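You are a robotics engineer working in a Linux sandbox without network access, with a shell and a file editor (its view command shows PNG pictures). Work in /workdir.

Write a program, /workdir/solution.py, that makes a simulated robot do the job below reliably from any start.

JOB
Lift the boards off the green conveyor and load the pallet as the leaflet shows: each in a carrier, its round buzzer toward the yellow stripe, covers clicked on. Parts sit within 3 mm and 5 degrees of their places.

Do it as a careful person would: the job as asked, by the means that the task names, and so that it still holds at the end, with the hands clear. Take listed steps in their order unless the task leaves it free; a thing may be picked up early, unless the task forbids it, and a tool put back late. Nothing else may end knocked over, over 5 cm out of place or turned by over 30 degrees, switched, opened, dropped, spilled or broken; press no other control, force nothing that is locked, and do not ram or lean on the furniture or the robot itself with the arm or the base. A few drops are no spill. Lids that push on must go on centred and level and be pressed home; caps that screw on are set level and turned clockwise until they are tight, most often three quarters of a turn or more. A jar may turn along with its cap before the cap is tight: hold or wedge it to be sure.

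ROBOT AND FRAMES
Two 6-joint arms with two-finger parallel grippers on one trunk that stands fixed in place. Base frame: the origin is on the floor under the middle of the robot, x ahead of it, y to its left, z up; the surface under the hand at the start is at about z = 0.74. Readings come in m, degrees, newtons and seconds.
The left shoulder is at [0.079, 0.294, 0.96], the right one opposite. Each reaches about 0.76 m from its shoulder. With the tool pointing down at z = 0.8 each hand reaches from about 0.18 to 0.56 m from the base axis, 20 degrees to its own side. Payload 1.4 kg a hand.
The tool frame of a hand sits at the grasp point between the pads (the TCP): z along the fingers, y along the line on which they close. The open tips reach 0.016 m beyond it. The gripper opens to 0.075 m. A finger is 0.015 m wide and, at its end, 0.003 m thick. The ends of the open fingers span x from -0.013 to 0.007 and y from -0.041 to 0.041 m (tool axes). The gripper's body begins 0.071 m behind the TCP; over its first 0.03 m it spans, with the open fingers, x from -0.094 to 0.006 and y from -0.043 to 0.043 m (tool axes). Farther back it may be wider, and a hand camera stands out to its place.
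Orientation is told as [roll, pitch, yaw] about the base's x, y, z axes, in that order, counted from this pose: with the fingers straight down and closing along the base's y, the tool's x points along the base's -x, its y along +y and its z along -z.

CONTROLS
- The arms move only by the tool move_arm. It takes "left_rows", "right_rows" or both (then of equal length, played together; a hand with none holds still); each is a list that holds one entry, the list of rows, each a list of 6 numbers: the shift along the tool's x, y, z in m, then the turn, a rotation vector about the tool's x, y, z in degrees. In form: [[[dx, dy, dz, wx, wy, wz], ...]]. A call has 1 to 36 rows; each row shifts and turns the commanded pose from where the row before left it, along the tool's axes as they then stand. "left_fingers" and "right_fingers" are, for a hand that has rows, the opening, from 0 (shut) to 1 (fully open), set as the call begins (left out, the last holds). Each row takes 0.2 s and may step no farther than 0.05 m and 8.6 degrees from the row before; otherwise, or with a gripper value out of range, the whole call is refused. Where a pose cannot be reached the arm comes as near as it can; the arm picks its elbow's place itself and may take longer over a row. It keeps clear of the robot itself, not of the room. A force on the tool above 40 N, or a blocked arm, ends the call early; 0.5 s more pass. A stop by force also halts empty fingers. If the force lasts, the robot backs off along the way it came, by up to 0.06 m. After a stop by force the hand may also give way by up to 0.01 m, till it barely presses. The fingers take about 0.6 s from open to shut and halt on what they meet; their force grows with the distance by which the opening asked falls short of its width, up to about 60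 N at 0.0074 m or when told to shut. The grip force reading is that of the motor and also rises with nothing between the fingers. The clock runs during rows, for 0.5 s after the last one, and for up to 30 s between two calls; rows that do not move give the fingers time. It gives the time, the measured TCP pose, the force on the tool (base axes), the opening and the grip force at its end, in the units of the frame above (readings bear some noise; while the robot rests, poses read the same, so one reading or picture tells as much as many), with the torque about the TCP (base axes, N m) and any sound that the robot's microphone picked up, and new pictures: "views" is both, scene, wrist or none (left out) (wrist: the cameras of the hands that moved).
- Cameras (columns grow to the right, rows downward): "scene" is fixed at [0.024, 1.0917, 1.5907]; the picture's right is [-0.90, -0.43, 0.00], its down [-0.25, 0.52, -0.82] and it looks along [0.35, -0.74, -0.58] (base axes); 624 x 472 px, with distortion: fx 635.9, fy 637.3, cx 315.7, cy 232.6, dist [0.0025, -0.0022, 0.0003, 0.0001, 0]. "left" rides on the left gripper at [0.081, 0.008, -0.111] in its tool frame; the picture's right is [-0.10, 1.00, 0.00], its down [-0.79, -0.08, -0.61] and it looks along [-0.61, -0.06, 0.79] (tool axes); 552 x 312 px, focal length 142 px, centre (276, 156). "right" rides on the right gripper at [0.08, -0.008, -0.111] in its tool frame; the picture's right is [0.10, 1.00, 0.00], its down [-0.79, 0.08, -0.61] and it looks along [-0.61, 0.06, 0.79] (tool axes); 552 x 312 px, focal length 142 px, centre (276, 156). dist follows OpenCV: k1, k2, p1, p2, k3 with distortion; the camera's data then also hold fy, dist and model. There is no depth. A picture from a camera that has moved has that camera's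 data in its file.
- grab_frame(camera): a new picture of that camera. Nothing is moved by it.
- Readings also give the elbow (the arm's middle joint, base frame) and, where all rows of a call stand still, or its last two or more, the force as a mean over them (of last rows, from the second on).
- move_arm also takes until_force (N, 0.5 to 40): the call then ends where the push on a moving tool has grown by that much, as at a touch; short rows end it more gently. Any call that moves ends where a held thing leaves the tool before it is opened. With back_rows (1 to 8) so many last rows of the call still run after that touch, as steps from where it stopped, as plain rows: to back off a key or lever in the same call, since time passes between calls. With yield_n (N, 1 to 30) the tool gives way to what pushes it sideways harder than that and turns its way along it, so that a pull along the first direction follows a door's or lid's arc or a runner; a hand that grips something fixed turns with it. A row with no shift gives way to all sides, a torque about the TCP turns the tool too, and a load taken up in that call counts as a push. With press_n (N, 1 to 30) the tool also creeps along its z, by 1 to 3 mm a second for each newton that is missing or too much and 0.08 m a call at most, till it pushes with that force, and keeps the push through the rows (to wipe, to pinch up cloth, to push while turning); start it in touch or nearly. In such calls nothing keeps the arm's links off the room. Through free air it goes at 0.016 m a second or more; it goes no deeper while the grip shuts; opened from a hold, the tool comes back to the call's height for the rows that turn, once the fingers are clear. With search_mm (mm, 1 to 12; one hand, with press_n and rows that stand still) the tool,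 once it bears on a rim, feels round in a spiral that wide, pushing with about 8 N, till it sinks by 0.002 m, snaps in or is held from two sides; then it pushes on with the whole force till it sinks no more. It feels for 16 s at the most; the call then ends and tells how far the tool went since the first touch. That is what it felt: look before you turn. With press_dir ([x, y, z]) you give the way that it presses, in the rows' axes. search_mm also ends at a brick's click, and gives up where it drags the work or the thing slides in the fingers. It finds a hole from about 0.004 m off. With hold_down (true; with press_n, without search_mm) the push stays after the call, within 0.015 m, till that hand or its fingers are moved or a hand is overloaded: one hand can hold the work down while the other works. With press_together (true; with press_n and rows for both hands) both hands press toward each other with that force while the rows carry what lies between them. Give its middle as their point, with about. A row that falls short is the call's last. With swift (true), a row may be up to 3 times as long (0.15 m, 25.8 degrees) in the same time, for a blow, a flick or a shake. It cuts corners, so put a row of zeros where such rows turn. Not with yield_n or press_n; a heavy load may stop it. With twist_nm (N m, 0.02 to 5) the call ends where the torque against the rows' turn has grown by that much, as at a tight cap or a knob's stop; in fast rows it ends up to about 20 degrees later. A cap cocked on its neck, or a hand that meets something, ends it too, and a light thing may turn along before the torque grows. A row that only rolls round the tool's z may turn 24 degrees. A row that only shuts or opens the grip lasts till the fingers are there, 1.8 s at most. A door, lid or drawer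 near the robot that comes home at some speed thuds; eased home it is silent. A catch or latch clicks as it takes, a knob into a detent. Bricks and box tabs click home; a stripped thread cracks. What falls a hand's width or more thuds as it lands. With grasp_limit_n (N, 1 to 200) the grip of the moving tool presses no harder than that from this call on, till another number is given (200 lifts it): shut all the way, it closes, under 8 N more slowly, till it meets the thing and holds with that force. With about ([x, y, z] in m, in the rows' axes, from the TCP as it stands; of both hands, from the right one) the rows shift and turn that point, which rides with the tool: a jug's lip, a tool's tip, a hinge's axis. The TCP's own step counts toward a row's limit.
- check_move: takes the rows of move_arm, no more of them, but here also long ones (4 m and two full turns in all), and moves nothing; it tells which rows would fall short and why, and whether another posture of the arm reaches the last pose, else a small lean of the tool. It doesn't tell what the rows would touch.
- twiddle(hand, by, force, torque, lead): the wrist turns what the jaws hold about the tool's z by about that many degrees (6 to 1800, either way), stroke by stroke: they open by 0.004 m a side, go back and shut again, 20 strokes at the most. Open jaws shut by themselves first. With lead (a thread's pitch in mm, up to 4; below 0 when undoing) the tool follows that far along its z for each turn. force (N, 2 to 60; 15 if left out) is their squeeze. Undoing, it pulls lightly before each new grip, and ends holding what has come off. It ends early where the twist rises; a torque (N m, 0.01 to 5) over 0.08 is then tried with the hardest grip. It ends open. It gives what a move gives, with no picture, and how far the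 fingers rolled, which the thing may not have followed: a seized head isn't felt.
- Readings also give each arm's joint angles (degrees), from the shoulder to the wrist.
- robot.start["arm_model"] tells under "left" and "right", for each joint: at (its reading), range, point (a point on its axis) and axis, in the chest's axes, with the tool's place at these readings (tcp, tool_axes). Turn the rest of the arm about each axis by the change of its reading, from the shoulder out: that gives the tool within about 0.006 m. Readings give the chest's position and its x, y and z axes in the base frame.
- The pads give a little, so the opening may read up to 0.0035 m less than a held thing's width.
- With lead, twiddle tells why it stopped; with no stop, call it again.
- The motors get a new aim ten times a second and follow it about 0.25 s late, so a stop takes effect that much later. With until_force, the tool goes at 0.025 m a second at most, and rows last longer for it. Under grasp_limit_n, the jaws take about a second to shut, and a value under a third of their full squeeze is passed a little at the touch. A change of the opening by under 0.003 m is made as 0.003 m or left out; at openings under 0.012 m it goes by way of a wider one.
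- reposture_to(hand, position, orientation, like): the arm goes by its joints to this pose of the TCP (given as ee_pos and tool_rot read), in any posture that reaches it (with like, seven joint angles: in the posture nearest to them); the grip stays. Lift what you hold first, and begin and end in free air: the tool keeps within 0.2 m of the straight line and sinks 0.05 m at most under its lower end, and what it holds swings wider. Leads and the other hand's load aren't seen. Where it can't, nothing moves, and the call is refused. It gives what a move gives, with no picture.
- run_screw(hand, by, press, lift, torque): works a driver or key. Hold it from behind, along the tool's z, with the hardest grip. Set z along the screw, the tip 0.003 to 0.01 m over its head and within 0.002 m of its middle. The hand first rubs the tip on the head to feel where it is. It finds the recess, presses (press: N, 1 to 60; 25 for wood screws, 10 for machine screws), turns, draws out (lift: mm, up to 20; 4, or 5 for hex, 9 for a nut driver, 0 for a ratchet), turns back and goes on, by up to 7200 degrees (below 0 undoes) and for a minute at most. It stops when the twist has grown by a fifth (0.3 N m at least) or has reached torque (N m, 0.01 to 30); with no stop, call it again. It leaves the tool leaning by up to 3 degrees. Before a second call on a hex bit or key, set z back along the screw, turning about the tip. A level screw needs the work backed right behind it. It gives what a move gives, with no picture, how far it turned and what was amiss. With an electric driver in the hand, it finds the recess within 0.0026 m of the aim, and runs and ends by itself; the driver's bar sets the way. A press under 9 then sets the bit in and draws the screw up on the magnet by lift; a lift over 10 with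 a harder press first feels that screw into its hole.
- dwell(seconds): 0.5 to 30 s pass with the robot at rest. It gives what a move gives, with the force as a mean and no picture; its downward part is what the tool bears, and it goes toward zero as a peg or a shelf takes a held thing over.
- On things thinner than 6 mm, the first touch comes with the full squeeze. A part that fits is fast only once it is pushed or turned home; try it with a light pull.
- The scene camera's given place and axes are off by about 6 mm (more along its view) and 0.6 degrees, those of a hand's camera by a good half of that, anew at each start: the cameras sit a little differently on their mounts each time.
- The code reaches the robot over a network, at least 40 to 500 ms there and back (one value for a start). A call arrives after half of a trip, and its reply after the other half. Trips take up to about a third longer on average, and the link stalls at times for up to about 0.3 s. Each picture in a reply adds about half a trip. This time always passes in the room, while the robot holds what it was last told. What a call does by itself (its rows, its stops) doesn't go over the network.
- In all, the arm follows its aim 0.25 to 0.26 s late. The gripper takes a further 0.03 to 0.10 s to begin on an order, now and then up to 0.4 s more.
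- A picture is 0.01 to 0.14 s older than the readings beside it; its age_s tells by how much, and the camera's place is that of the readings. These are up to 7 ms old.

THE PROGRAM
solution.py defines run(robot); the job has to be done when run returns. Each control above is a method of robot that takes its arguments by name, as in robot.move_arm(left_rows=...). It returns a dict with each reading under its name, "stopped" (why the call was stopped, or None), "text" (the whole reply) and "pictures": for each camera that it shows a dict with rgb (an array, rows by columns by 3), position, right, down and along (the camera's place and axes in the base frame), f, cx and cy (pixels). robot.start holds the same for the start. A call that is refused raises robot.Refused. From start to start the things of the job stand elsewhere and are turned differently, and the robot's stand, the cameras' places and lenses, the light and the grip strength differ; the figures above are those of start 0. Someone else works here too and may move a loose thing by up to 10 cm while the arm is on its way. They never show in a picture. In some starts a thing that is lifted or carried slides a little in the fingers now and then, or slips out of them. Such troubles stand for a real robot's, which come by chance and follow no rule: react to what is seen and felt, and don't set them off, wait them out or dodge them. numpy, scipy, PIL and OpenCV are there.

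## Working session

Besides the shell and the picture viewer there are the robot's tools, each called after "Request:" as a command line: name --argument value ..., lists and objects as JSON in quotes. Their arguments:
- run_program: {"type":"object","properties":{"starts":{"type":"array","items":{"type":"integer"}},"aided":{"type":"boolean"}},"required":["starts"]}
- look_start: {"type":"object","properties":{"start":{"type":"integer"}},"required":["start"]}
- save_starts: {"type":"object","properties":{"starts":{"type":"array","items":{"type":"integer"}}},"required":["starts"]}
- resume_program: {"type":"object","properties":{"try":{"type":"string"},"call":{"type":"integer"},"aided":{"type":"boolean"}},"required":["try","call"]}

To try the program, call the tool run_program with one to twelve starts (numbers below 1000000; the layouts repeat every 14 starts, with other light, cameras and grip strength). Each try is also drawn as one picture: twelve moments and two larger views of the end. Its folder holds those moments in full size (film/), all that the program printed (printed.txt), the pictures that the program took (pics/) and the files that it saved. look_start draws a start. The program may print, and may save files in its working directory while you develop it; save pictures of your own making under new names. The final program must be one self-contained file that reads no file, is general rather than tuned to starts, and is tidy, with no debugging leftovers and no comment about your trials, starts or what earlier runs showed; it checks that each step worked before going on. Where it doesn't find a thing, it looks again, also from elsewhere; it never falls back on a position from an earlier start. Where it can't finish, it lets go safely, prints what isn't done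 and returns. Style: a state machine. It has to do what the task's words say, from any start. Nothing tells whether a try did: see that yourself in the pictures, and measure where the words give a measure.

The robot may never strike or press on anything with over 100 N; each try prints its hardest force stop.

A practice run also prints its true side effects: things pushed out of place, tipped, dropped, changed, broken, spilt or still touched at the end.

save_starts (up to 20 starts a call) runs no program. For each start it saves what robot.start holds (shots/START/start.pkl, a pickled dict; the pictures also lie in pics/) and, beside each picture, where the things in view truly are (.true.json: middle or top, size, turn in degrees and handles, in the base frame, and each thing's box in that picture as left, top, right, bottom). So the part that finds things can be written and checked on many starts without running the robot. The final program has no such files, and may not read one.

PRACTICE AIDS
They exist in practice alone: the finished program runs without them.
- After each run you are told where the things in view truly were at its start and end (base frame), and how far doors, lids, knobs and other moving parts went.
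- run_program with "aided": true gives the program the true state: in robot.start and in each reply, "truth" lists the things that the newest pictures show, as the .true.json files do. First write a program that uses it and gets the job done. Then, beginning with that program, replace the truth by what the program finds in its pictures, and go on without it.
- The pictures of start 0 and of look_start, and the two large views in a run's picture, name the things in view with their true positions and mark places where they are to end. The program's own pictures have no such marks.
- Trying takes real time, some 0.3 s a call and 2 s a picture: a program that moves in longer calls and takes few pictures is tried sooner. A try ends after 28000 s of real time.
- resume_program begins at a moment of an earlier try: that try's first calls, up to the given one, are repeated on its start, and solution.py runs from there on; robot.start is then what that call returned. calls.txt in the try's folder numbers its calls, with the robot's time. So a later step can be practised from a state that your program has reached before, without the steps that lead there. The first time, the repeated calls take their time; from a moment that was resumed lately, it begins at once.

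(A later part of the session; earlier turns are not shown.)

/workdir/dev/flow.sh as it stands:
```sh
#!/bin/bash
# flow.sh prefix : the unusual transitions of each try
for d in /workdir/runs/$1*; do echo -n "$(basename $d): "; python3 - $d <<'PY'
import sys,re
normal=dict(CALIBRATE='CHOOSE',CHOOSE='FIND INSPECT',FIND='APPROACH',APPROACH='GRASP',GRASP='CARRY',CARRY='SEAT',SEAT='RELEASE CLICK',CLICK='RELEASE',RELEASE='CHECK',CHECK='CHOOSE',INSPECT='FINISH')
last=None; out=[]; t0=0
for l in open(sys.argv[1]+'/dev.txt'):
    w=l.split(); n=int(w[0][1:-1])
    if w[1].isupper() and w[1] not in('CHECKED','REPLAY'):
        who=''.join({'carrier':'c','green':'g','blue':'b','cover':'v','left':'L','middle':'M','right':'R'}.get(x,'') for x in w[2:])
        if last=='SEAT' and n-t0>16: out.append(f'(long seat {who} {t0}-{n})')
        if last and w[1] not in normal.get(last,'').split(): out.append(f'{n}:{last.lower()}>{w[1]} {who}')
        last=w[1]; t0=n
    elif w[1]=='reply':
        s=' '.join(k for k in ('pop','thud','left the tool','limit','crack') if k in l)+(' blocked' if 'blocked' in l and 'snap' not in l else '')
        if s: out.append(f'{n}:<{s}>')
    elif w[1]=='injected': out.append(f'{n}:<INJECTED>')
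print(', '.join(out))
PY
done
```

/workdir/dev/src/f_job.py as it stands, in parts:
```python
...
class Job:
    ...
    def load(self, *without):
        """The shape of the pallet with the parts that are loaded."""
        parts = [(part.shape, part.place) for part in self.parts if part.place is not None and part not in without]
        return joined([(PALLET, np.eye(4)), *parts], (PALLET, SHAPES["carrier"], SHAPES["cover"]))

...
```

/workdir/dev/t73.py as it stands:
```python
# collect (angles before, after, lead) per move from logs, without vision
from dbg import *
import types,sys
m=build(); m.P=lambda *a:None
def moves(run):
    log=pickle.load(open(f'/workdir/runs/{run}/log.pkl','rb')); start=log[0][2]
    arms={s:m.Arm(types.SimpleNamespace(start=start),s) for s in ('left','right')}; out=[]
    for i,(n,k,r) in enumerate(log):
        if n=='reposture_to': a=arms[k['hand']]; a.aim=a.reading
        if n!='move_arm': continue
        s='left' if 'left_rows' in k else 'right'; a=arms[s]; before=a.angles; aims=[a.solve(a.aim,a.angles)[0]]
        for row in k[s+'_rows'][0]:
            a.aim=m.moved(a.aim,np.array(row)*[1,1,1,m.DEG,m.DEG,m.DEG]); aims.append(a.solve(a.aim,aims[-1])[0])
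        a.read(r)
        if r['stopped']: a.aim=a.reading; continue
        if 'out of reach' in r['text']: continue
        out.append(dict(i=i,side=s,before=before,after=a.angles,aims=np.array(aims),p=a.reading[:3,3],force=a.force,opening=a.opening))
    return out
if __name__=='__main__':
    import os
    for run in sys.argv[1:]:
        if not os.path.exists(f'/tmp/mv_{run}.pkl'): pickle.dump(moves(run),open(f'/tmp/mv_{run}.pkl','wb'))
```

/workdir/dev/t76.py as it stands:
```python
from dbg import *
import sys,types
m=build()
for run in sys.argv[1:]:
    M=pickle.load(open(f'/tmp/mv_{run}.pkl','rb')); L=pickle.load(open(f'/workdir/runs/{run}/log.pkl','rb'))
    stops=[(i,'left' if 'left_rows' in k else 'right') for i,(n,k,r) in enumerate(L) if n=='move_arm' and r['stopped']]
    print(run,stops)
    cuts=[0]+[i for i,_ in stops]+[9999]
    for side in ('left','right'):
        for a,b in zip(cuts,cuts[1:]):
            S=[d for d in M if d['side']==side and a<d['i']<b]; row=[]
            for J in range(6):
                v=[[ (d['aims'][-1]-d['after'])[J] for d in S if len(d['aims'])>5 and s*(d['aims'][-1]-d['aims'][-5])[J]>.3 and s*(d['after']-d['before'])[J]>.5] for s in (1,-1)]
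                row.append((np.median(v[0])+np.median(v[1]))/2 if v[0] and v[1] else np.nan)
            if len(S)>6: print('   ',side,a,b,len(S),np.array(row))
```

Request:
run_program --starts '[108,22,38,47,33]' --aided true

```text
start 108: the program ran to its end; ended at 700 s after 411 calls; force stops 0; side effects: none; picture: runs/037_start108/film.png
truly, at the start (base frame, m): board pallet middle [0.422, 0.036, 0.751], turned -80.0 degrees; aluminium board carrier middle [0.524, -0.238, 0.753], turned -122.0 degrees; aluminium board carrier middle [0.381, -0.244, 0.753], turned -72.0 degrees; aluminium board carrier middle [0.525, -0.352, 0.753], turned -78.0 degrees; green controller board middle [0.52, 0.37, 0.805], turned -84.0 degrees; blue controller board middle [0.525, 0.484, 0.805], turned -93.0 degrees; green controller board middle [0.52, 0.275, 0.805], turned -93.0 degrees; transit cover middle [0.589, 0.097, 0.758], turned -96.0 degrees; transit cover middle [0.608, -0.006, 0.758], turned -89.0 degrees; transit cover middle [0.609, -0.1, 0.758], turned -95.0 degrees
truly, at the end (base frame, m): board pallet middle [0.422, 0.036, 0.751], turned -80.0 degrees; aluminium board carrier middle [0.408, 0.139, 0.766], turned -80.0 degrees; aluminium board carrier middle [0.427, 0.038, 0.766], turned -80.0 degrees; aluminium board carrier middle [0.445, -0.066, 0.766], turned -80.0 degrees; green controller board middle [0.446, -0.066, 0.781], turned -80.0 degrees; blue controller board middle [0.427, 0.037, 0.781], turned -80.0 degrees; green controller board middle [0.407, 0.139, 0.781], turned -79.0 degrees; transit cover middle [0.408, 0.139, 0.79], turned -80.0 degrees; transit cover middle [0.427, 0.038, 0.79], turned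 -80.0 degrees; transit cover middle [0.445, -0.066, 0.79], turned -79.0 degrees
The green board for the right slot has slipped.
Looking for the green board for the right slot.
Looking for the green board for the right slot.
The green board for the right slot doesn't sit right; taking it again.
The cover for the right slot doesn't sit right; taking it again.
Setting the cover for the right slot down, to take it anew.

start 22: the program ran to its end; ended at 577 s after 328 calls; force stops 0; side effects: none; picture: runs/037_start22/film.png
truly, at the start (base frame, m): board pallet middle [0.43, 0.021, 0.751], turned -105.0 degrees; aluminium board carrier middle [0.485, -0.241, 0.753], turned -90.0 degrees; aluminium board carrier middle [0.52, -0.344, 0.753], turned -104.0 degrees; aluminium board carrier middle [0.482, -0.489, 0.753], turned -119.0 degrees; green controller board middle [0.521, 0.366, 0.805], turned -80.0 degrees; blue controller board middle [0.514, 0.476, 0.805], turned -89.0 degrees; green controller board middle [0.52, 0.275, 0.805], turned -93.0 degrees; transit cover middle [0.61, 0.095, 0.758], turned -90.0 degrees; transit cover middle [0.61, -0.007, 0.758], turned -89.0 degrees; transit cover middle [0.608, -0.114, 0.758], turned -87.0 degrees
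truly, at the end (base frame, m): board pallet middle [0.43, 0.021, 0.751], turned -105.0 degrees; aluminium board carrier middle [0.461, 0.12, 0.766], turned -105.0 degrees; aluminium board carrier middle [0.434, 0.02, 0.766], turned -105.0 degrees; aluminium board carrier middle [0.406, -0.08, 0.766], turned -105.0 degrees; green controller board middle [0.405, -0.081, 0.781], turned -105.0 degrees; blue controller board middle [0.434, 0.02, 0.781], turned -106.0 degrees; green controller board middle [0.462, 0.12, 0.781], turned -105.0 degrees; transit cover middle [0.461, 0.12, 0.79], turned -105.0 degrees; transit cover middle [0.434, 0.02, 0.79], turned -105.0 degrees; transit cover middle [0.406, -0.08, 0.79], turned -105.0 degrees
The carrier for the right slot has slipped.
Looking for the carrier for the right slot.
The green board for the left slot has slipped.
Looking for the green board for the left slot.
The green board for the left slot doesn't sit right; taking it again.

start 38: the program ran to its end; ended at 468 s after 265 calls; force stops 0; side effects: none; picture: runs/037_start38/film.png
truly, at the start (base frame, m): board pallet middle [0.422, 0.036, 0.751], turned -80.0 degrees; aluminium board carrier middle [0.524, -0.238, 0.753], turned -122.0 degrees; aluminium board carrier middle [0.381, -0.244, 0.753], turned -72.0 degrees; aluminium board carrier middle [0.525, -0.352, 0.753], turned -78.0 degrees; green controller board middle [0.52, 0.37, 0.805], turned -84.0 degrees; blue controller board middle [0.525, 0.484, 0.805], turned -93.0 degrees; green controller board middle [0.52, 0.275, 0.805], turned -93.0 degrees; transit cover middle [0.589, 0.097, 0.758], turned -96.0 degrees; transit cover middle [0.608, -0.006,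 0.758], turned -89.0 degrees; transit cover middle [0.609, -0.1, 0.758], turned -95.0 degrees
truly, at the end (base frame, m): board pallet middle [0.422, 0.036, 0.751], turned -80.0 degrees; aluminium board carrier middle [0.406, 0.139, 0.766], turned -80.0 degrees; aluminium board carrier middle [0.427, 0.037, 0.766], turned -80.0 degrees; aluminium board carrier middle [0.445, -0.066, 0.766], turned -80.0 degrees; green controller board middle [0.446, -0.067, 0.781], turned -80.0 degrees; blue controller board middle [0.428, 0.036, 0.781], turned -80.0 degrees; green controller board middle [0.405, 0.14, 0.781], turned -80.0 degrees; transit cover middle [0.406, 0.139, 0.79], turned -80.0 degrees; transit cover middle [0.427, 0.037, 0.79], turned -80.0 degrees; transit cover middle [0.445, -0.066, 0.79], turned -80.0 degrees

start 47: the program ran to its end; ended at 590 s after 297 calls; force stops 0; side effects: none; picture: runs/037_start47/film.png
truly, at the start (base frame, m): board pallet middle [0.461, -0.018, 0.751], turned -89.0 degrees; aluminium board carrier middle [0.459, -0.244, 0.753], turned -102.0 degrees; aluminium board carrier middle [0.532, -0.345, 0.753], turned -92.0 degrees; aluminium board carrier middle [0.46, -0.465, 0.753], turned -104.0 degrees; green controller board middle [0.521, 0.364, 0.805], turned -84.0 degrees; blue controller board middle [0.516, 0.486, 0.805], turned -99.0 degrees; green controller board middle [0.512, 0.26, 0.805], turned -90.0 degrees; transit cover middle [0.61, 0.121, 0.758], turned -98.0 degrees; transit cover middle [0.61, 0.012, 0.758], turned -105.0 degrees; transit cover middle [0.609, -0.146, 0.758], turned -95.0 degrees
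truly, at the end (base frame, m): board pallet middle [0.461, -0.018, 0.751], turned -89.0 degrees; aluminium board carrier middle [0.466, -0.017, 0.766], turned -90.0 degrees; aluminium board carrier middle [0.465, 0.086, 0.766], turned -89.0 degrees; aluminium board carrier middle [0.468, -0.122, 0.766], turned -89.0 degrees; green controller board middle [0.468, -0.123, 0.781], turned -89.0 degrees; blue controller board middle [0.467, -0.018, 0.781], turned -90.0 degrees; green controller board middle [0.464, 0.086, 0.781], turned -89.0 degrees; transit cover middle [0.465, 0.086, 0.79], turned -89.0 degrees; transit cover middle [0.466, -0.017, 0.79], turned -90.0 degrees; transit cover middle [0.468, -0.122, 0.79], turned -89.0 degrees
The blue board for the middle slot doesn't sit right; taking it again.

start 33: the program ran to its end; ended at 585 s after 367 calls; force stops 0; side effects: none; picture: runs/037_start33/film.png
truly, at the start (base frame, m): board pallet middle [0.461, -0.018, 0.751], turned -89.0 degrees; aluminium board carrier middle [0.459, -0.244, 0.753], turned -102.0 degrees; aluminium board carrier middle [0.532, -0.345, 0.753], turned -92.0 degrees; aluminium board carrier middle [0.46, -0.465, 0.753], turned -104.0 degrees; green controller board middle [0.521, 0.364, 0.805], turned -84.0 degrees; blue controller board middle [0.516, 0.486, 0.805], turned -99.0 degrees; green controller board middle [0.512, 0.26, 0.805], turned -90.0 degrees; transit cover middle [0.61, 0.121, 0.758], turned -98.0 degrees; transit cover middle [0.61, 0.012, 0.758], turned -105.0 degrees; transit cover middle [0.609, -0.146, 0.758], turned -95.0 degrees
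truly, at the end (base frame, m): board pallet middle [0.461, -0.018, 0.751], turned -89.0 degrees; aluminium board carrier middle [0.466, -0.018, 0.766], turned -89.0 degrees; aluminium board carrier middle [0.464, 0.086, 0.766], turned -89.0 degrees; aluminium board carrier middle [0.466, -0.122, 0.766], turned -89.0 degrees; green controller board middle [0.466, -0.122, 0.781], turned -90.0 degrees; blue controller board middle [0.467, -0.019, 0.781], turned -89.0 degrees; green controller board middle [0.463, 0.085, 0.781], turned -89.0 degrees; transit cover middle [0.464, 0.086, 0.79], turned -90.0 degrees; transit cover middle [0.466, -0.018, 0.79], turned -89.0 degrees; transit cover middle [0.466, -0.122, 0.79], turned -90.0 degrees
Setting the carrier for the left slot down, to take it anew.
The carrier for the left slot has slipped.
Looking for the carrier for the left slot.
The carrier for the right slot has slipped.
Looking for the carrier for the right slot.
The green board for the left slot doesn't sit right; taking it again.
```

```bash
cd /workdir; bash dev/flow.sh 037 | cut -c1-700; cd dev; sed -i "s/        if n=='reposture_to': a=arms\[k\['hand'\]\]; a.aim=a.reading/        if n=='reposture_to': a=arms[k['hand']]; a.aim=a.reading/" t73.py; python3 t73.py $(cd ../runs; ls -d 037*); python3 t76.py $(cd ../runs; ls -d 037*); grep -h lifted ../runs/037*/dev.txt | awk '{print $3}' | sort -n | uniq -c | awk '{printf "%s:%s ",$2,$1}'; python3 - <<'EOF'
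import pickle,numpy as np,glob
np.set_printoptions(precision=1,suppress=True)
for f in sorted(glob.glob('/workdir/runs/037*/log.pkl'))[:3]:
    L=pickle.load(open(f,'rb'))
    print([(i,round(r['time_s']-L[i-1][2].get('time_s',0),1),round(float(np.linalg.norm(np.array(r[k['hand']+'_ee_pos'])-k['position'])*1e3),1)) for i,(n,k,r) in enumerate(L) if n=='reposture_to'])
EOF
```

```text
037_start108: 44:choose>HAND_ON cL, 44:hand_on>FIND cL, 102:<left the tool>, 103:carry>RECOVER gR, 105:recover>SEEK gR, 107:seek>APPROACH gR, 119:grasp>SEEK gR, 121:seek>APPROACH gR, 149:check>APPROACH gR, 159:grasp>DRAG gR, 162:drag>RELEASE gR, (long seat vL 265-311), 349:<pop>, 351:check>APPROACH vR, 359:grasp>SET_DOWN vR, 365:set_down>CHOOSE vR, 365:choose>APPROACH gR, 375:grasp>DRAG gR, 378:drag>RELEASE gR, 382:choose>APPROACH vR
037_start22: 44:choose>HAND_ON cL, 44:hand_on>APPROACH cL, 114:<left the tool>, 115:carry>RECOVER cR, 117:recover>SEEK cR, 119:seek>APPROACH cR, 194:<left the tool>, 195:carry>RECOVER gL, 197:recover>SEEK gL, 199:seek>APPROACH gL, 218:check>APPROACH gL, 224:grasp>DRAG gL, 227:drag>RELEASE gL
037_start33: 44:choose>HAND_ON cL, 44:hand_on>FIND cL, (long seat cL 59-103), 103:seat>SET_DOWN cL, 109:set_down>CHOOSE cL, 109:choose>APPROACH cL, 117:<left the tool>, 118:carry>RECOVER cL, 120:recover>SEEK cL, 122:seek>APPROACH cL, 156:<left the tool>, 157:carry>RECOVER cR, 159:recover>SEEK cR, 161:seek>APPROACH cR, 235:approach>CLEAR gL, 241:clear>APPROACH gL, 265:check>APPROACH gL, 271:grasp>DRAG gL, 274:drag>RELEASE gL
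037_start38: 44:choose>HAND_ON cL, 44:hand_on>FIND cL
037_start47: 48:choose>HAND_ON cL, 48:hand_on>FIND cL, (long seat cL 59-89), 161:check>APPROACH bM, 169:grasp>DRAG bM, 172:drag>RELEASE bM, 182:approach>CLEAR gL, 188:clear>APPROACH gL
037_start108 [(102, 'left'), (243, 'right'), (346, 'right')]
    left 0 102 12 [-0.02 -0.05 -0.11 -0.02  0.02 -0.14]
    left 102 243 63 [ 0.05 -0.19 -0.17 -0.11  0.12  0.12]
    left 243 346 39 [-0.05  0.32  0.62 -0.01   nan -0.05]
    right 0 102 47 [-0.08 -0.18 -0.52 -0.    0.01  0.04]
    right 102 243 23 [-0.2  -0.08  0.17 -0.34 -0.68 -0.12]
    right 243 346 19 [ 0.02  0.03 -0.76  0.12   nan   nan]
    right 346 9999 44 [-0.11 -0.05 -0.12 -0.13 -0.02 -0.09]
037_start22 [(114, 'right'), (194, 'left')]
    left 0 114 19 [ 0.02 -0.32 -0.25  0.04  0.07 -0.04]
    left 114 194 32 [ 0.04 -0.36 -0.08 -0.14  0.03  0.08]
    left 194 9999 46 [ 0.02 -0.07 -0.06 -0.04  0.07 -0.02]
    right 0 114 47 [ 0.07 -0.34 -0.35 -0.07  0.14 -0.07]
    right 114 194 16 [ 0.04 -0.3  -0.1  -0.01   nan  0.03]
    right 194 9999 39 [-0.01 -0.06 -0.08 -0.07  0.04 -0.  ]
037_start33 [(117, 'right'), (156, 'right'), (304, 'left')]
    left 156 304 74 [-0.05 -0.16 -0.1  -0.19  0.01 -0.09]
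    left 304 9999 21 [ 0.04 -0.17  0.   -0.04  0.05  0.06]
    right 0 117 61 [-0.13 -0.3  -0.67  0.03  0.09 -0.15]
    right 117 156 23 [ 0.05 -0.24 -0.12 -0.15  0.22  0.13]
    right 156 304 17 [-0.08 -0.31 -0.13 -0.11 -0.02 -0.15]
    right 304 9999 18 [ 0.    0.03 -0.11 -0.17 -1.24  0.01]
037_start38 [(199, 'right')]
    left 0 199 49 [ 0.03 -0.29 -0.   -0.02  0.02 -0.01]
    left 199 9999 19 [ 0.    0.23  0.39 -0.06   nan -0.06]
    right 0 199 66 [-0.05 -0.16 -0.44 -0.04  0.05  0.03]
    right 199 9999 21 [-0.01 -0.02  0.1  -0.14   nan -0.16]
037_start47 [(233, 'left')]
    left 0 233 66 [-0.02 -0.4   0.12 -0.22  0.15 -0.01]
    left 233 9999 22 [-0.09 -0.06  0.23 -0.23  0.12 -0.13]
    right 0 233 70 [ 0.02 -0.42 -0.11 -0.04  0.13 -0.03]
    right 233 9999 17 [ 0.03 -0.21 -0.05 -0.05   nan  0.03]
-26:1 -13:1 -11:1 -10:1 -8:2 -7:4 -6:4 -5:3 -4:12 -3:4 -2:11 -1:6 0:6 1:1 2:1 6:1 7:1 [(2, 0.8, 0.0), (13, 0.8, 1.7), (92, 0.8, 3.2), (103, 0.9, 0.0), (151, 0.8, 1.7), (168, 0.9, 2.3), (222, 0.8, 2.0), (244, 0.9, 1.7), (250, 0.9, 1.6), (320, 0.8, 3.7), (347, 0.8, 1.4)]
[(2, 0.9, 0.1), (13, 0.9, 1.3), (46, 0.9, 2.8), (68, 0.9, 1.4), (115, 0.9, 0.5), (141, 0.9, 2.8), (195, 0.9, 1.6), (235, 0.9, 2.4), (265, 0.9, 2.8), (298, 0.9, 2.3)]
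[(2, 0.8, 0.1), (13, 0.8, 1.3), (118, 0.8, 0.5), (157, 0.7, 0.7), (185, 0.8, 2.9), (305, 0.8, 1.4), (339, 0.8, 4.2)]
```

```bash
cd /workdir; ls; ls runs | tail -20; wc -l dev/src/*.py; cat solution.py | head -40
```

```text
dev
pics
runs
shots
solution.py
start0
032_start102
032_start103
032_start104
032_start105
032_start106
032_start107
032_start108
032_start109
032_start110
032_start111
032_start112
033_start108
034_start108
035_start108
036_start108
037_start108
037_start22
037_start33
037_start38
037_start47
   91 dev/src/a_geo.py
  144 dev/src/b_shapes.py
  258 dev/src/c_vision.py
  207 dev/src/d_arm.py
  175 dev/src/e_world.py
  620 dev/src/f_job.py
 1495 total
import sys; sys.path.insert(0,'/workdir/dev')
from rec import *
def run(robot):
    m=build(); robot=Rec(robot); m.P=robot.p; m.TRUTH=robot.truth
    open('main.py','w').write(open('/tmp/main_built.py').read())
    try: m.run(robot)
    finally: robot.save()
```

```bash
cd /workdir; cat dev/src/f_job.py
```

```text
# ---------------------------------------------------------------- the job

DOWN4 = pose((0, 0, 0), DOWN) #DBG
class State(Enum):
    CALIBRATE = auto()
    CHOOSE = auto()
    HAND_ON = auto()
    FIND = auto()
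    APPROACH = auto()
    CLEAR = auto()
    GRASP = auto()
    DRAG = auto()
    CARRY = auto()
    SEAT = auto()
    CLICK = auto()
    RELEASE = auto()
    CHECK = auto()
    RECOVER = auto()
    SEEK = auto()
    SET_DOWN = auto()
    INSPECT = auto()
    FINISH = auto()
    DONE = auto()


TRIES = 20
TRAVEL_Z = 0.89
# Where each kind is looked for: the arm, its tool's pose, and the middle of what it sees.
SURVEYS = {
    CARRIER: [("right", (0.37, -0.35, 1.0, 22), (450, -350, 740)), ("right", (0.5, -0.35, 0.97, 22), (560, -350, 740)),
              ("right", (0.38, -0.5, 0.97, 10), (430, -500, 740)), ("right", (0.45, -0.2, 0.97, 20), (520, -200, 740))],
    BOARD: [("left", (0.494, 0.38, 0.943, 20), (520, 380, 798)), ("left", (0.48, 0.48, 0.96, 20), (520, 500, 798)),
            ("left", (0.48, 0.28, 0.96, 15), (520, 280, 798)), ("left", (0.36, 0.36, 0.95, 10), (400, 360, 740))],
    COVER: [("left", (0.505, 0.02, 0.944, 30), (600, 0, 740)), ("right", (0.53, -0.17, 0.94, 25), (600, -170, 740)),
            ("left", (0.53, 0.13, 0.94, 25), (600, 130, 740))],
}
# Where a lost part is looked for from: how far back from its last place, how far aside, and how high.
VIEWPOINTS = [(0.03, 0, 0.9), (0.05, 0.06, 0.92), (0.05, -0.06, 0.92), (0.09, 0, 0.97)]


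class Job:
    """The state machine: each state is a method that returns the next state."""

    def __init__(self, robot):
        self.arms = {side: Arm(robot, side) for side in ("left", "right")}
        self.arm = self.arms["right"]
        self.parts = [Part(CARRIER, slot) for slot in (0, 1, -1)] \
            + [Part(BOARD, slot, f"{colour} board") for slot, colour in ((-1, "green"), (0, "blue"), (1, "green"))] \
            + [Part(COVER, slot) for slot in (0, 1, -1)]
        self.part = None
        self.pallet = shift(430, 0, 740)
        self.sightings = {}
        self.grip = None        # the planned pose of the tool on the part
        self.held = None        # the part's pose in the tool
        self.clarity = 0        # how clearly the last picture showed it there
        self.goal = None        # its seat, as last seen
        self.stopover = None    # where it is to be set down instead

    def run(self):
        state = State.CALIBRATE
        while state is not State.DONE:
            P(state.name, self.part) #DBG
            state = getattr(self, state.name.lower())()

    # What is where

    def in_slot(self, kind):
        """The part of this kind that shares the slot with the present one."""
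        return next(part for part in self.parts if part.kind is kind and part.slot == self.part.slot)

    def under(self, part):
        """The parts that go into the same slot before this one."""
        return [other for other in self.parts[:self.parts.index(part)] if other.slot == part.slot]

    def ready(self, part):
        return all(other.place is not None for other in self.under(part))

    def seat_of(self, part):
        """A part's place on the pallet: in its slot, or on the carrier as that stands there."""
        on_carrier = self.under(part) and self.ready(part)
        slot = self.in_slot(CARRIER).place if on_carrier else shift(SLOT_X, part.slot * SLOT_PITCH, 0)
        return levelled(slot, part.kind.seat * MM)

    def load(self, *without):
        """The shape of the pallet with the parts that are loaded."""
        parts = [(part.shape, part.place) for part in self.parts if part.place is not None and part not in without]
        return joined([(PALLET, np.eye(4)), *parts], (PALLET, SHAPES["carrier"], SHAPES["cover"]))

    def known(self):
        """Where the others that look like the present part are."""
        return self.part.neighbours + [self.pallet @ other.place for other in self.parts
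                                       if other.shape is self.part.shape and other.place is not None]

    def over_pallet(self, T, margin):
        return (np.abs(offset(self.pallet, T)[:2]) < np.array([68, 160]) + margin).all()

    def sits(self, part, miss):
        """Whether a part that is seen at this offset from its seat is loaded."""
        perched = (np.abs(perch(miss)) > ((2.7, 3) if part.misses else (1.3, 1.8))).any()
        if part.kind is BOARD and part.misses < 4 and perched:
            return False
        return (np.abs(miss) < (3, 3, 3.5, 4, 4, 4)).all() and (part.clicked or part.kind is not COVER)

    def facing(self):
        """The part's pose, turned round if need be so that its x points away from the hand."""
        return self.part.pose @ shift(0, 0, 0, 0 if self.grip[1, 1] > 0 else 180)

    def holds(self):
        return abs(self.arm.opening / MM - self.part.kind.width) < 2.5 and "left the tool" not in str(self.arm.stopped)

    def doubt_below(self):
        """What the part goes onto is in its way: that counts as loose again, and will be seated anew."""
        for below in self.under(self.part)[-1:]:
            below.pose, below.place, below.misses = self.pallet @ below.place, None, 1

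    def may_try(self):
        self.part.tries += 1
        return self.part.tries <= TRIES

    # Getting about

    def use(self, side):
        """Make this the working arm, with the other one out of its way."""
        if self.arm.side != side:
            self.park()
            self.arm = self.arms[side]
            self.arm.aim_anew()
        return self.arm

    def travel(self, goal, opening=None):
        """Take the empty hand to a pose, over everything on the table."""
        def raised(T):
            return pose((*T[:2, 3], max(T[2, 3], TRAVEL_Z)), T[:3, :3])

        tool = self.arm.tool
        way = [raised(tool), raised(goal)] if distance(tool, goal) > 0.03 else []
        self.arm.go(*[T for T in way if T[2, 3] <= TRAVEL_Z], goal, rest=2, opening=opening)

    def park(self):
        self.travel(tool_at(0.3, self.arm.sign * 0.33, 0.95, 0))

    def bring(self, goal, higher=0):
        """Take the held part over a place, at its carrying height; tells whether it came along."""
        def high(T):
            return pose((*T[:2, 3], TABLE_Z + (self.part.kind.carry + higher) * MM), T[:3, :3]) @ inverse(self.held)

        arm = self.arm
        for _ in range(4):
            if self.holds() and arm.tool[2, 3] < high(arm.tool @ self.held)[2, 3] - 8 * MM:
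                arm.go(high(arm.tool @ self.held), pace=0.015)
                P('  lifted', round((arm.tool[2, 3] - high(arm.tool @ self.held)[2, 3]) / MM)) #DBG
        if self.holds() and (arm.tool @ self.held)[2, 2] < np.cos(10 * DEG):
            arm.go(high(levelled(arm.tool @ self.held, 0)))
        if self.holds():
            arm.go(high(goal), rest=2)
        return self.holds()

    def plan(self, goal, back=0):
        """The arm and the most upright grip with which it works easily at the part and at a goal, or None.

        The grip lies `back` mm nearer than usual, and keeps the camera above the pallet's load.
        """
        part, (x, z) = self.part, self.part.kind.tips
        tops = [other.kind.seat + other.kind.top for other in self.parts if other.place is not None]
        turn = shift(0, 0, 0, 180 if abs(yaw_of(part.pose)) > 115 else 0)
        options = []
        for side, arm in self.arms.items():
            for tilt in range(6, 47, 2):
                G = turn @ grip(x - back, z, tilt)
                camera = part.pose @ G @ arm.told_mount
                below = max([CARRIER.top, *tops]) if self.over_pallet(camera, 50) else CARRIER.top
                if camera[2, 3] < TABLE_Z + (below + 16) * MM:
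                    break
                here, there = (arm.elbow(T @ G) and min(arm.elbow(T @ G), arm.elbow(shift(0, 0, 50) @ T @ G))
                               for T in (part.pose, goal))
                if min(here, there) > 24:
                    strain = np.maximum([tilt - 28, 55 - here, 40 - here, 62 - there, 44 - there], 0)
                    options.append((tilt + strain @ [1, 0.5, 1, 1, 1.5], side, G))
                if min(here, there) > 62:
                    break
        return min(options, key=lambda option: option[0])[1:] if options else None

    def stopovers(self):
        """Free places on the table for a part that can't go to its seat yet, or not with one grip."""
        part = self.part
        loose = part.neighbours + [other.pose for other in self.parts
                                   if other is not part and other.place is None and other.pose is not None]
        places = [part.home] if part.home is not None and not part.level else []
        places += [shift(x, y, 740, yaw) for yaw in (0, -90, 90) for x, y in ((360, 460), (460, -340))]
        return [T for T in places if T is part.home or all(distance(T, other) > 0.12 for other in loose)]

    # Seeing

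    def note(self, view, name, seen, height, noise):
        """Learn from a level thing that was seen; gives its pose in the base frame."""
        arm = self.arm
        arm.learn(seen, height, self.sightings.get((name, arm.side)), noise)
        self.sightings[name, arm.side] = arm.angles, seen
        view.camera = arm.tool @ arm.mount
        return view.camera @ seen

    def see_pallet(self, view, others=()):
        """Find the pallet with its load, where it was or else anywhere near; gives its pose in the camera."""
        load, start, unsure = self.load(), inverse(view.camera) @ self.pallet, self.arm.unsure
        seen, share = fit(view, load, start, unsure(start), [view.hand, *others])
        P('    pallet', round(share, 2), offset(start, seen)) #DBG
        if share < 0.65:
            yaws = yaw_of(self.pallet) + np.arange(-32, 33, 8)
            found = spot(view, load, levelled(self.pallet, TABLE_Z), 0.15, yaws, unsure, "table", others, 2)
            starts = [inverse(view.camera) @ levelled(view.camera @ T, TABLE_Z) for T, _ in [(seen, share), *found]]
            seen, quality = max((judge(view, load, T, unsure(T), others, "table") for T in starts), key=lambda item: item[1])
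            if quality <= GOOD:
                return None
        self.pallet = self.note(view, "pallet", seen, TABLE_Z, units(1.5, 1.5, 1.5, 0.35, 0.35, 0.4))
        return seen

    def see_seat(self, view, seen):
        """The part's seat in the camera, and the loaded pallet as an item; `seen` is where the part itself is."""
        others = [(self.part.shape, seen)]
        pallet = self.see_pallet(view, others)
        if pallet is None:
            return None, None
        seat = self.seat_of(self.part)
        if self.part.kind is not CARRIER:
            carrier = self.in_slot(CARRIER)
            stands, share = fit(view, carrier.shape, pallet @ carrier.place, units(0.7, 0.7, 0.05, 0.02, 0.02, 0.5),
                                [view.hand, (self.load(carrier), pallet), *others], NARROW)
            P('    carrier', round(share, 2), offset(pallet @ carrier.place, stands)[[0, 1, 5]]) #DBG
            if share > 0.5:
                seat = levelled(inverse(pallet) @ stands, seat[2, 3])
        return pallet @ seat, (self.load(), pallet)

    def backdrop(self, view):
        """The loaded pallet as an item, if the part lies on or at it."""
        pallet = self.see_pallet(view) if self.over_pallet(self.part.pose, 60) else None
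        return [] if pallet is None else [(self.load(), pallet)]

    def see_part(self, view, span):
        """Find the loose part again near where it was."""
        part, ground = self.part, ground_under(self.part.pose)
        if not part.level:
            others = self.backdrop(view)
            seen, quality = judge(view, part.shape, inverse(view.camera) @ part.pose, ASKEW / 2, others, ground)
            if quality > GOOD and all(apart(view, part, view.camera @ seen, T) > 0.02 for T in self.known()):
                part.pose = view.camera @ seen
                return True
            return span > 0.05 and self.see_fallen(view, others)
        height = BELT_Z if ground == "belt" else TABLE_Z
        last = levelled(part.pose, height)
        start, yaws = inverse(view.camera) @ last, yaw_of(last) + np.arange(-4, 5) * (8 if span > 0.05 else 2)
        found = [judge(view, part.shape, start, self.arm.unsure(start), (), ground)]
        found += spot(view, part.shape, last, span, yaws, self.arm.unsure, ground,
                      most=3 if span > 0.05 else 1, turns=part.turns if span > 0.05 else (0,))
        found = [(seen, quality) for seen, quality in found
                 if quality > GOOD and colour_fits(view, part, seen) and not self.over_pallet(view.camera @ seen, 10)]
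        if not found:
            return False
        seen = max(found, key=lambda item: item[1] - 5 * distance(view.camera @ item[0], last))[0]
        part.home = part.pose = self.note(view, "part", seen, height, units(2, 2, 2, 0.8, 0.8, 0.8))
        return True

    def see_fallen(self, view, others):
        """Find the part near where it was, however it lies."""
        part = self.part
        found = hunt(view, part, others, self.known())
        if found:
            T = max(found, key=lambda item: item[1] - 5 * distance(item[0], part.pose))[0]
            either_way = len(part.turns) == 1
            part.pose, part.level = T @ shift(0, 0, 0, 180 if either_way and abs(yaw_of(T)) > 90 else 0), False
            P('  sought', offset(np.eye(4), part.pose), [round(q, 2) for _, q in found], TRUTH(part.kind.name, part.pose)) #DBG
        return bool(found)

    def see_held(self, view, others=()):
        """Measure how the part lies in the fingers. It can slide and turn only between their faces."""
        arm, planned = self.arm, inverse(self.grip)
        slid = step_to(planned, self.held) * [1, 0, 1, 0, 1, 0]
        # A wide search would take one face of the carrier's thin walls for the other.
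        tracking = WIDE[5:] if self.part.kind is CARRIER else WIDE[2:]
        best, clarity = None, 0.37
        for x, pitch in ((0, 0), (-7, 0), (7, 0), (0, -8), (0, 8), (0, -16), (0, 16)):
            start = inverse(arm.mount) @ moved(planned, slid + units(x, 0, 0, 0, pitch, 0))
            seen, share = fit(view, self.part.shape, start, units(4, 1, 4, 0.6, 5, 0.8), [view.hand, *others],
                              WIDE if x or pitch else tracking)
            P('    held', round(share, 2), offset(planned, arm.mount @ seen)) #DBG
            if share > clarity:
                best, clarity = seen, share + 0.04
            if share > self.clarity - 0.14:
                break
        if best is not None:
            self.held, self.clarity = arm.mount @ best, max(clarity, 0.56)
        return best is not None

    def measure(self):
        """How far the held part is from its seat, in mm and degrees, from one picture of both."""
        arm = self.arm
        view = arm.look()
        seat, pallet = self.see_seat(view, inverse(arm.mount) @ self.held)
< truncated lines 298-325 >
....eye(4), self.pallet), arm.errors, TRUTH('pallet', self.pallet)) #DBG
        return State.CHOOSE if self.sightings else State.FINISH

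    def choose(self):
        """Take up the leaflet's next step whose slot is ready for it."""
        for part in self.parts:
            if part.place is None and part.tries < TRIES and self.ready(part):
                self.part = part
                if part.pose is not None:
                    return State.APPROACH
                return State.HAND_ON if part.kind is CARRIER and part.slot == 1 else State.FIND
        return State.INSPECT

    def hand_on(self):
        """If the right arm hardly reaches the left slot, the left arm fills that from the middle one."""
        part, middle = self.part, self.parts[0]
        if middle.place is None or self.arms["right"].elbow(self.pallet @ self.seat_of(part) @ grip(*CARRIER.tips, 26)) > 55:
            return State.FIND
        part.pose, part.level = self.pallet @ middle.place, False
        self.parts[0] = Part(CARRIER, 0)
        return State.APPROACH

    def find(self):
        """Look for a loose part of the kind, each time from another place."""
        part = self.part
        if not self.may_try():
            return State.CHOOSE
        side, tool, centre = SURVEYS[part.kind][part.surveys % len(SURVEYS[part.kind])]
        part.surveys += 1
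        arm, centre = self.use(side), shift(*centre)
        self.travel(tool_at(*tool), part.kind.openings[0] * MM)
        view = arm.look()
        found = spot(view, part.shape, centre, 0.22, np.arange(-50, 51, 10), arm.unsure, ground_under(centre),
                     most=4, turns=part.turns)
        poses = [view.camera @ seen for seen, _ in found if colour_fits(view, part, seen)]
        poses = [T for T in poses if not self.over_pallet(T, 10)]
        if not poses:
            return State.FIND
        wanted = {CARRIER: shift(350, -200, 0), BOARD: shift(520, 600, 0), COVER: shift(600, part.slot * 150, 0)}
        part.pose, *part.neighbours = sorted(poses, key=lambda T: distance(T, wanted[part.kind]))
        part.level = True
        return State.APPROACH

    def approach(self):
        """Choose an arm and a grip, and bring the open fingers over the part; follow it if it has been moved."""
        part, kind, before = self.part, self.part.kind, self.part.pose
        if not self.may_try():
            return State.CHOOSE
        seat = self.pallet @ self.seat_of(part)
        for goal in ([seat] if self.ready(part) else []) + self.stopovers():
            plan = self.plan(goal, 0 if goal is seat else 18)
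            if plan:
                break
        else:
            return State.FIND if part.level else State.SEEK
        arm, self.grip, self.stopover = self.use(plan[0]), plan[1], None if goal is seat else goal
        P('  plan', plan[0], round(offset(DOWN4, self.grip)[4]), round(arm.elbow(goal @ self.grip)), offset(np.eye(4), part.pose), TRUTH(part.kind.name, part.pose)) #DBG
        self.travel(part.pose @ shift(0, 0, kind.top - kind.tips[1] + 40) @ self.grip, kind.openings[0] * MM)
        self.sightings.pop(("part", arm.side), None)
        view = arm.look()
        if not self.see_part(view, 0.12):
            return State.SEEK
        if np.abs(offset(before, part.pose)).max() > 20:
            return State.APPROACH
        on_belt = part.level and ground_under(part.pose) == "belt"
        return State.CLEAR if on_belt and at_stop_bar(view, self.facing()) else State.GRASP

    def clear(self):
        """Draw the board off the stop bar, with the shut fingers behind its left row of plugs."""
        arm, part = self.arm, self.part

        def along(y, z):
            return pose(self.facing()[:3, 1] * y * MM + [0, 0, z * MM]) @ part.pose

        arm.go(along(10, 14) @ self.grip, pace=0.01)
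        if self.see_part(arm.look(), 0.02):
            arm.go(along(10, 14) @ self.grip, rest=4, opening=0)
            arm.go(along(10, 0) @ self.grip, pace=0.005)
            arm.go(along(38, 0) @ self.grip, pace=0.004, touching=True)
            arm.go(along(34, 20) @ self.grip, pace=0.01)
            part.pose = along(20, 0)
        return State.APPROACH

    def grasp(self):
        """Line the fingers up just over the part, lower them and, unless they stand on something, shut them."""
        arm, part, kind = self.arm, self.part, self.part.kind
        for lift in (9, 5, 5, 5):
            arm.go(part.pose @ shift(0, 0, kind.top - kind.tips[1] + lift) @ self.grip, pace=0.01)
            if not self.see_part(arm.look(), 0.02):
                return State.APPROACH
            P('  above', offset(part.pose, arm.tool @ inverse(self.grip))) #DBG
            if abs(offset(part.pose @ self.grip, arm.tool)[1]) < 1.8:
                break
        for _ in range(3):
            arm.go(part.pose @ self.grip, pace=0.005)
            P('  down', offset(part.pose, arm.tool @ inverse(self.grip))) #DBG
            error = abs(offset(part.pose, arm.tool @ inverse(self.grip))[2])
            if not 1.8 < error < 10:
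                break
        if error < 3.5:
            arm.fingers(0, 6, grasp_limit_n=kind.squeeze)
            P('  opening', arm.opening) #DBG
            self.held, self.clarity = inverse(arm.tool) @ part.pose, 0.64
            if self.holds():
                if self.stopover is not None:
                    return State.SET_DOWN
                perched = kind is BOARD and np.abs(offset(self.pallet @ self.seat_of(part), part.pose)).max() < 6
                return State.DRAG if perched and part.misses != 3 else State.CARRY
            arm.fingers(kind.openings[0] * MM)
        arm.go(shift(0, 0, 40) @ arm.tool, pace=0.012)
        return State.APPROACH if part.level or part.tries % 2 else State.SEEK

    def drag(self):
        """Slide a board off the tab or wall that it lies on; its low edge is in already and stops it."""
        arm, seat = self.arm, self.pallet @ self.seat_of(self.part)
        way = -perch(offset(seat, self.part.pose))
        push = seat[:3, :3] @ np.r_[3.5 * way / np.linalg.norm(way), -2]
        arm.press(seat[:3, 3], push)
        P('  dragged', way, arm.force) #DBG
        arm.press(seat[:3, 3], np.zeros(3))
        miss = self.measure()
        return State.RELEASE if miss is not None and aside(miss) < 3.5 else State.CARRY

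    def carry(self):
        """Bring the part over its seat; if the pallet has been moved or isn't seen, follow it or look from higher up."""
        for higher in (0, 0, 50, 100, 0):
            seat = self.pallet @ self.seat_of(self.part)
            if not self.arm.elbow(seat @ inverse(self.held), spare=0):
                break
            if not self.bring(seat, higher):
                return State.RECOVER
            miss = self.measure()
            if miss is not None and aside(miss) < 12:
                return State.SEAT
        return State.SET_DOWN

    def seat(self):
        """Lower the part in short steps, each aimed anew, and go below the rim only when it is lined up.

        Where it catches, it is lifted clear; if it seemed lined up, it comes down again a little farther or nearer.
        """
        arm, kind = self.arm, self.part.kind
        height, waits, caught, dodges = kind.rim + 12, 0, 0, 0
        for _ in range(30):
            aim = np.array([kind.entry + (0, 1.2, -1.2, 2, -2, 0)[dodges] * kind.play, 0, height, 0, 0, 0])
            goal = self.goal @ shift(*aim[:3])
            arm.go(goal @ inverse(self.held), pace=0.008 if height > kind.rim + 9 else 0.002, touching=height < kind.rim)
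            P('  to', round(height, 1), offset(goal, arm.tool @ self.held), arm.lead()) #DBG
            if not self.holds():
                return State.RECOVER
            miss = self.measure()
            if miss is None or aside(miss) > 12:
                return State.CARRY if self.may_try() else State.SET_DOWN
            if height < 0 and miss[2] < kind.low + 0.4 * caught and aside(miss) < 3.5 + caught:
                return State.CLICK if kind is COVER else State.RELEASE
            if height < 0 or miss[2] > height + 4:
                height, caught = max(kind.rim + 9, miss[2] + 3), caught + 1
                dodges += int(aside(miss - aim) < 1.3 * kind.play)
                if caught > 5:
                    break
            elif miss[2] > kind.rim + 7:
                height = kind.rim + 4
            elif miss[2] > kind.rim and aside(miss - aim) > kind.play and waits < 2:
                height, waits = max(miss[2] - 1.5, kind.rim + 1.5), waits + 1
            else:
                height, waits = miss[2] - (4 if kind is COVER else 7), 0
                height = -2.5 if height < 2 else height
        self.doubt_below()
        return State.SET_DOWN

    def click(self):
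        """Press the cover home through its middle, harder until it is heard to snap."""
        arm = self.arm
        middle = (arm.tool @ self.held)[:3, 3]
        arm.sounds.clear()
        for force in (24, 32):
            arm.press(middle, np.array([0, 0, -force]))
            P('  pressed', force, arm.force, arm.sounds, arm.lead()) #DBG
            if arm.sounds:
                break
        arm.press(middle, np.zeros(3))
        return State.RELEASE

    def release(self):
        """Let go. A board is then nudged to either side, so that an edge left on the carrier's wall drops in."""
        arm, part = self.arm, self.part
        part.pose, part.level = arm.tool @ self.held, False
        arm.fingers(part.kind.openings[1] * MM)
        if part.kind is BOARD:
            tool = arm.tool @ shift(0, np.clip(-offset(self.goal, part.pose)[1], -2, 2), 0)
            arm.go(*[tool @ shift(0, y, 0) for y in (6, 6, -6, -6, 0)], pace=0.003, touching=True)
        arm.go(shift(0, 0, 55) @ arm.tool, pace=0.012, rest=2)
        if part.kind is COVER and arm.sounds:
            part.clicked = arm.sounds[-1] == "snap"
        return State.CHECK

    def check(self):
        """See whether the part that was let go sits right; if not, it is taken again."""
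        arm, part = self.arm, self.part
        view = arm.look()
        seat, pallet = self.see_seat(view, inverse(view.camera) @ self.pallet @ self.seat_of(part))
        if seat is None:
            return State.SEEK
        seen, quality = judge(view, part.shape, seat, units(3, 3, 3, 3, 3, 2), [pallet], "table", WIDE[2:])
        miss = offset(seat, seen)
        P('  CHECKED', part, miss, round(quality, 2), arm.sounds, TRUTH(part.kind.name, view.camera @ seat)) #DBG
        if quality <= GOOD:
            return State.SEEK
        if self.sits(part, miss):
            if part.kind is not CARRIER:
                self.in_slot(CARRIER).place = levelled(inverse(pallet[1]) @ seat, CARRIER.seat * MM)
            part.place = levelled(inverse(pallet[1]) @ seen, part.kind.seat * MM)
            return State.CHOOSE
        print(f"The {part} doesn't sit right; taking it again.")
        part.pose, part.misses = view.camera @ seen, part.misses + 1
        if part.kind is COVER and not part.clicked and ("pop" in arm.sounds or part.misses % 2 == 0):
            self.doubt_below()
        return State.APPROACH

    def recover(self):
        """The part has slipped. What is still in the fingers is carried on or set down; else it is sought."""
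        arm, part = self.arm, self.part
        print(f"The {part} has slipped.")
        part.pose, part.level = arm.tool @ self.held, False
        arm.fingers(0, 6)
        if arm.opening > 4 * MM:
            return State.CARRY if self.holds() and self.see_held(arm.look()) and self.may_try() else State.SET_DOWN
        arm.go(shift(0, 0, 40) @ arm.tool, pace=0.012)
        return State.SEEK

    def seek(self):
        """Look for a part that has fallen or isn't where it should be, each time from another side."""
        arm, part = self.arm, self.part
        print(f"Looking for the {part}.")
        x, y = part.pose[:2, 3]
        for _ in VIEWPOINTS:
            if not self.may_try():
                break
            back, side, z = VIEWPOINTS[part.hunts % len(VIEWPOINTS)]
            part.hunts += 1
            tools = [tool_at(x - back, y + side, z, tilt) for tilt in (15, 25, 35)]
            self.travel(next((tool for tool in tools if arm.elbow(tool) > 40), tools[-1]), FULL_OPENING)
            view = arm.look()
            if self.see_fallen(view, self.backdrop(view)):
                seated = self.ready(part) and np.abs(offset(self.pallet @ self.seat_of(part), part.pose)).max() < 4
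                return State.CHECK if seated and (part.clicked or part.kind is not COVER) else State.APPROACH
        return State.FIND

    def set_down(self):
        """Put the part on a free place that the arm reaches with its present grip, and let go."""
        arm, part = self.arm, self.part
        print(f"Setting the {part} down, to take it anew.")
        places = [T for T in (self.stopover, part.home, *self.stopovers()) if T is not None]
        places = [T for T in places if arm.elbow(T @ inverse(self.held), spare=0)]
        place = places[0] if places else levelled(arm.tool @ self.held, TABLE_Z)
        if not self.bring(place) and arm.opening < 4 * MM:
            return State.RECOVER
        arm.go(shift(0, 0, 10) @ place @ inverse(self.held), pace=0.012)
        arm.go(shift(0, 0, -3) @ place @ inverse(self.held), pace=0.004, touching=True)
        arm.fingers(part.kind.openings[0] * MM)
        arm.go(shift(0, 0, 50) @ arm.tool, pace=0.012)
        part.pose, part.home, part.level = place, place, True
        return State.CHOOSE

    def inspect(self):
        """Look over the covers once more; one that no picture shows in its place is sought again."""
        arm = self.arm
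        doubtful = [part for part in self.parts if part.kind is COVER and part.place is not None]
        for y in (0, 100, -100):
            if not doubtful:
                return State.FINISH
            self.travel(self.pallet @ shift(-30, y, 160) @ tool_at(0, 0, 0, 20), FULL_OPENING)
            view = arm.look()
            pallet = self.see_pallet(view)
            for part in doubtful[:] if pallet is not None else []:
                seen, quality = judge(view, part.shape, pallet @ part.place, units(3, 3, 3, 3, 3, 2),
                                      [(self.load(part), pallet)], "table", WIDE[2:])
                P('  inspected', part, quality, offset(pallet @ part.place, seen)) #DBG
                if quality > GOOD and self.sits(part, offset(pallet @ part.place, seen)):
                    doubtful.remove(part)
        if not doubtful:
            return State.FINISH
        self.part = part = doubtful[0]
        part.pose, part.place = self.pallet @ part.place, None
        return State.SEEK

    def finish(self):
        self.park()
        for part in self.parts:
            if part.place is None:
                print(f"Not done: the {part}.")
        return State.DONE


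def run(robot):
    Job(robot).run()
```

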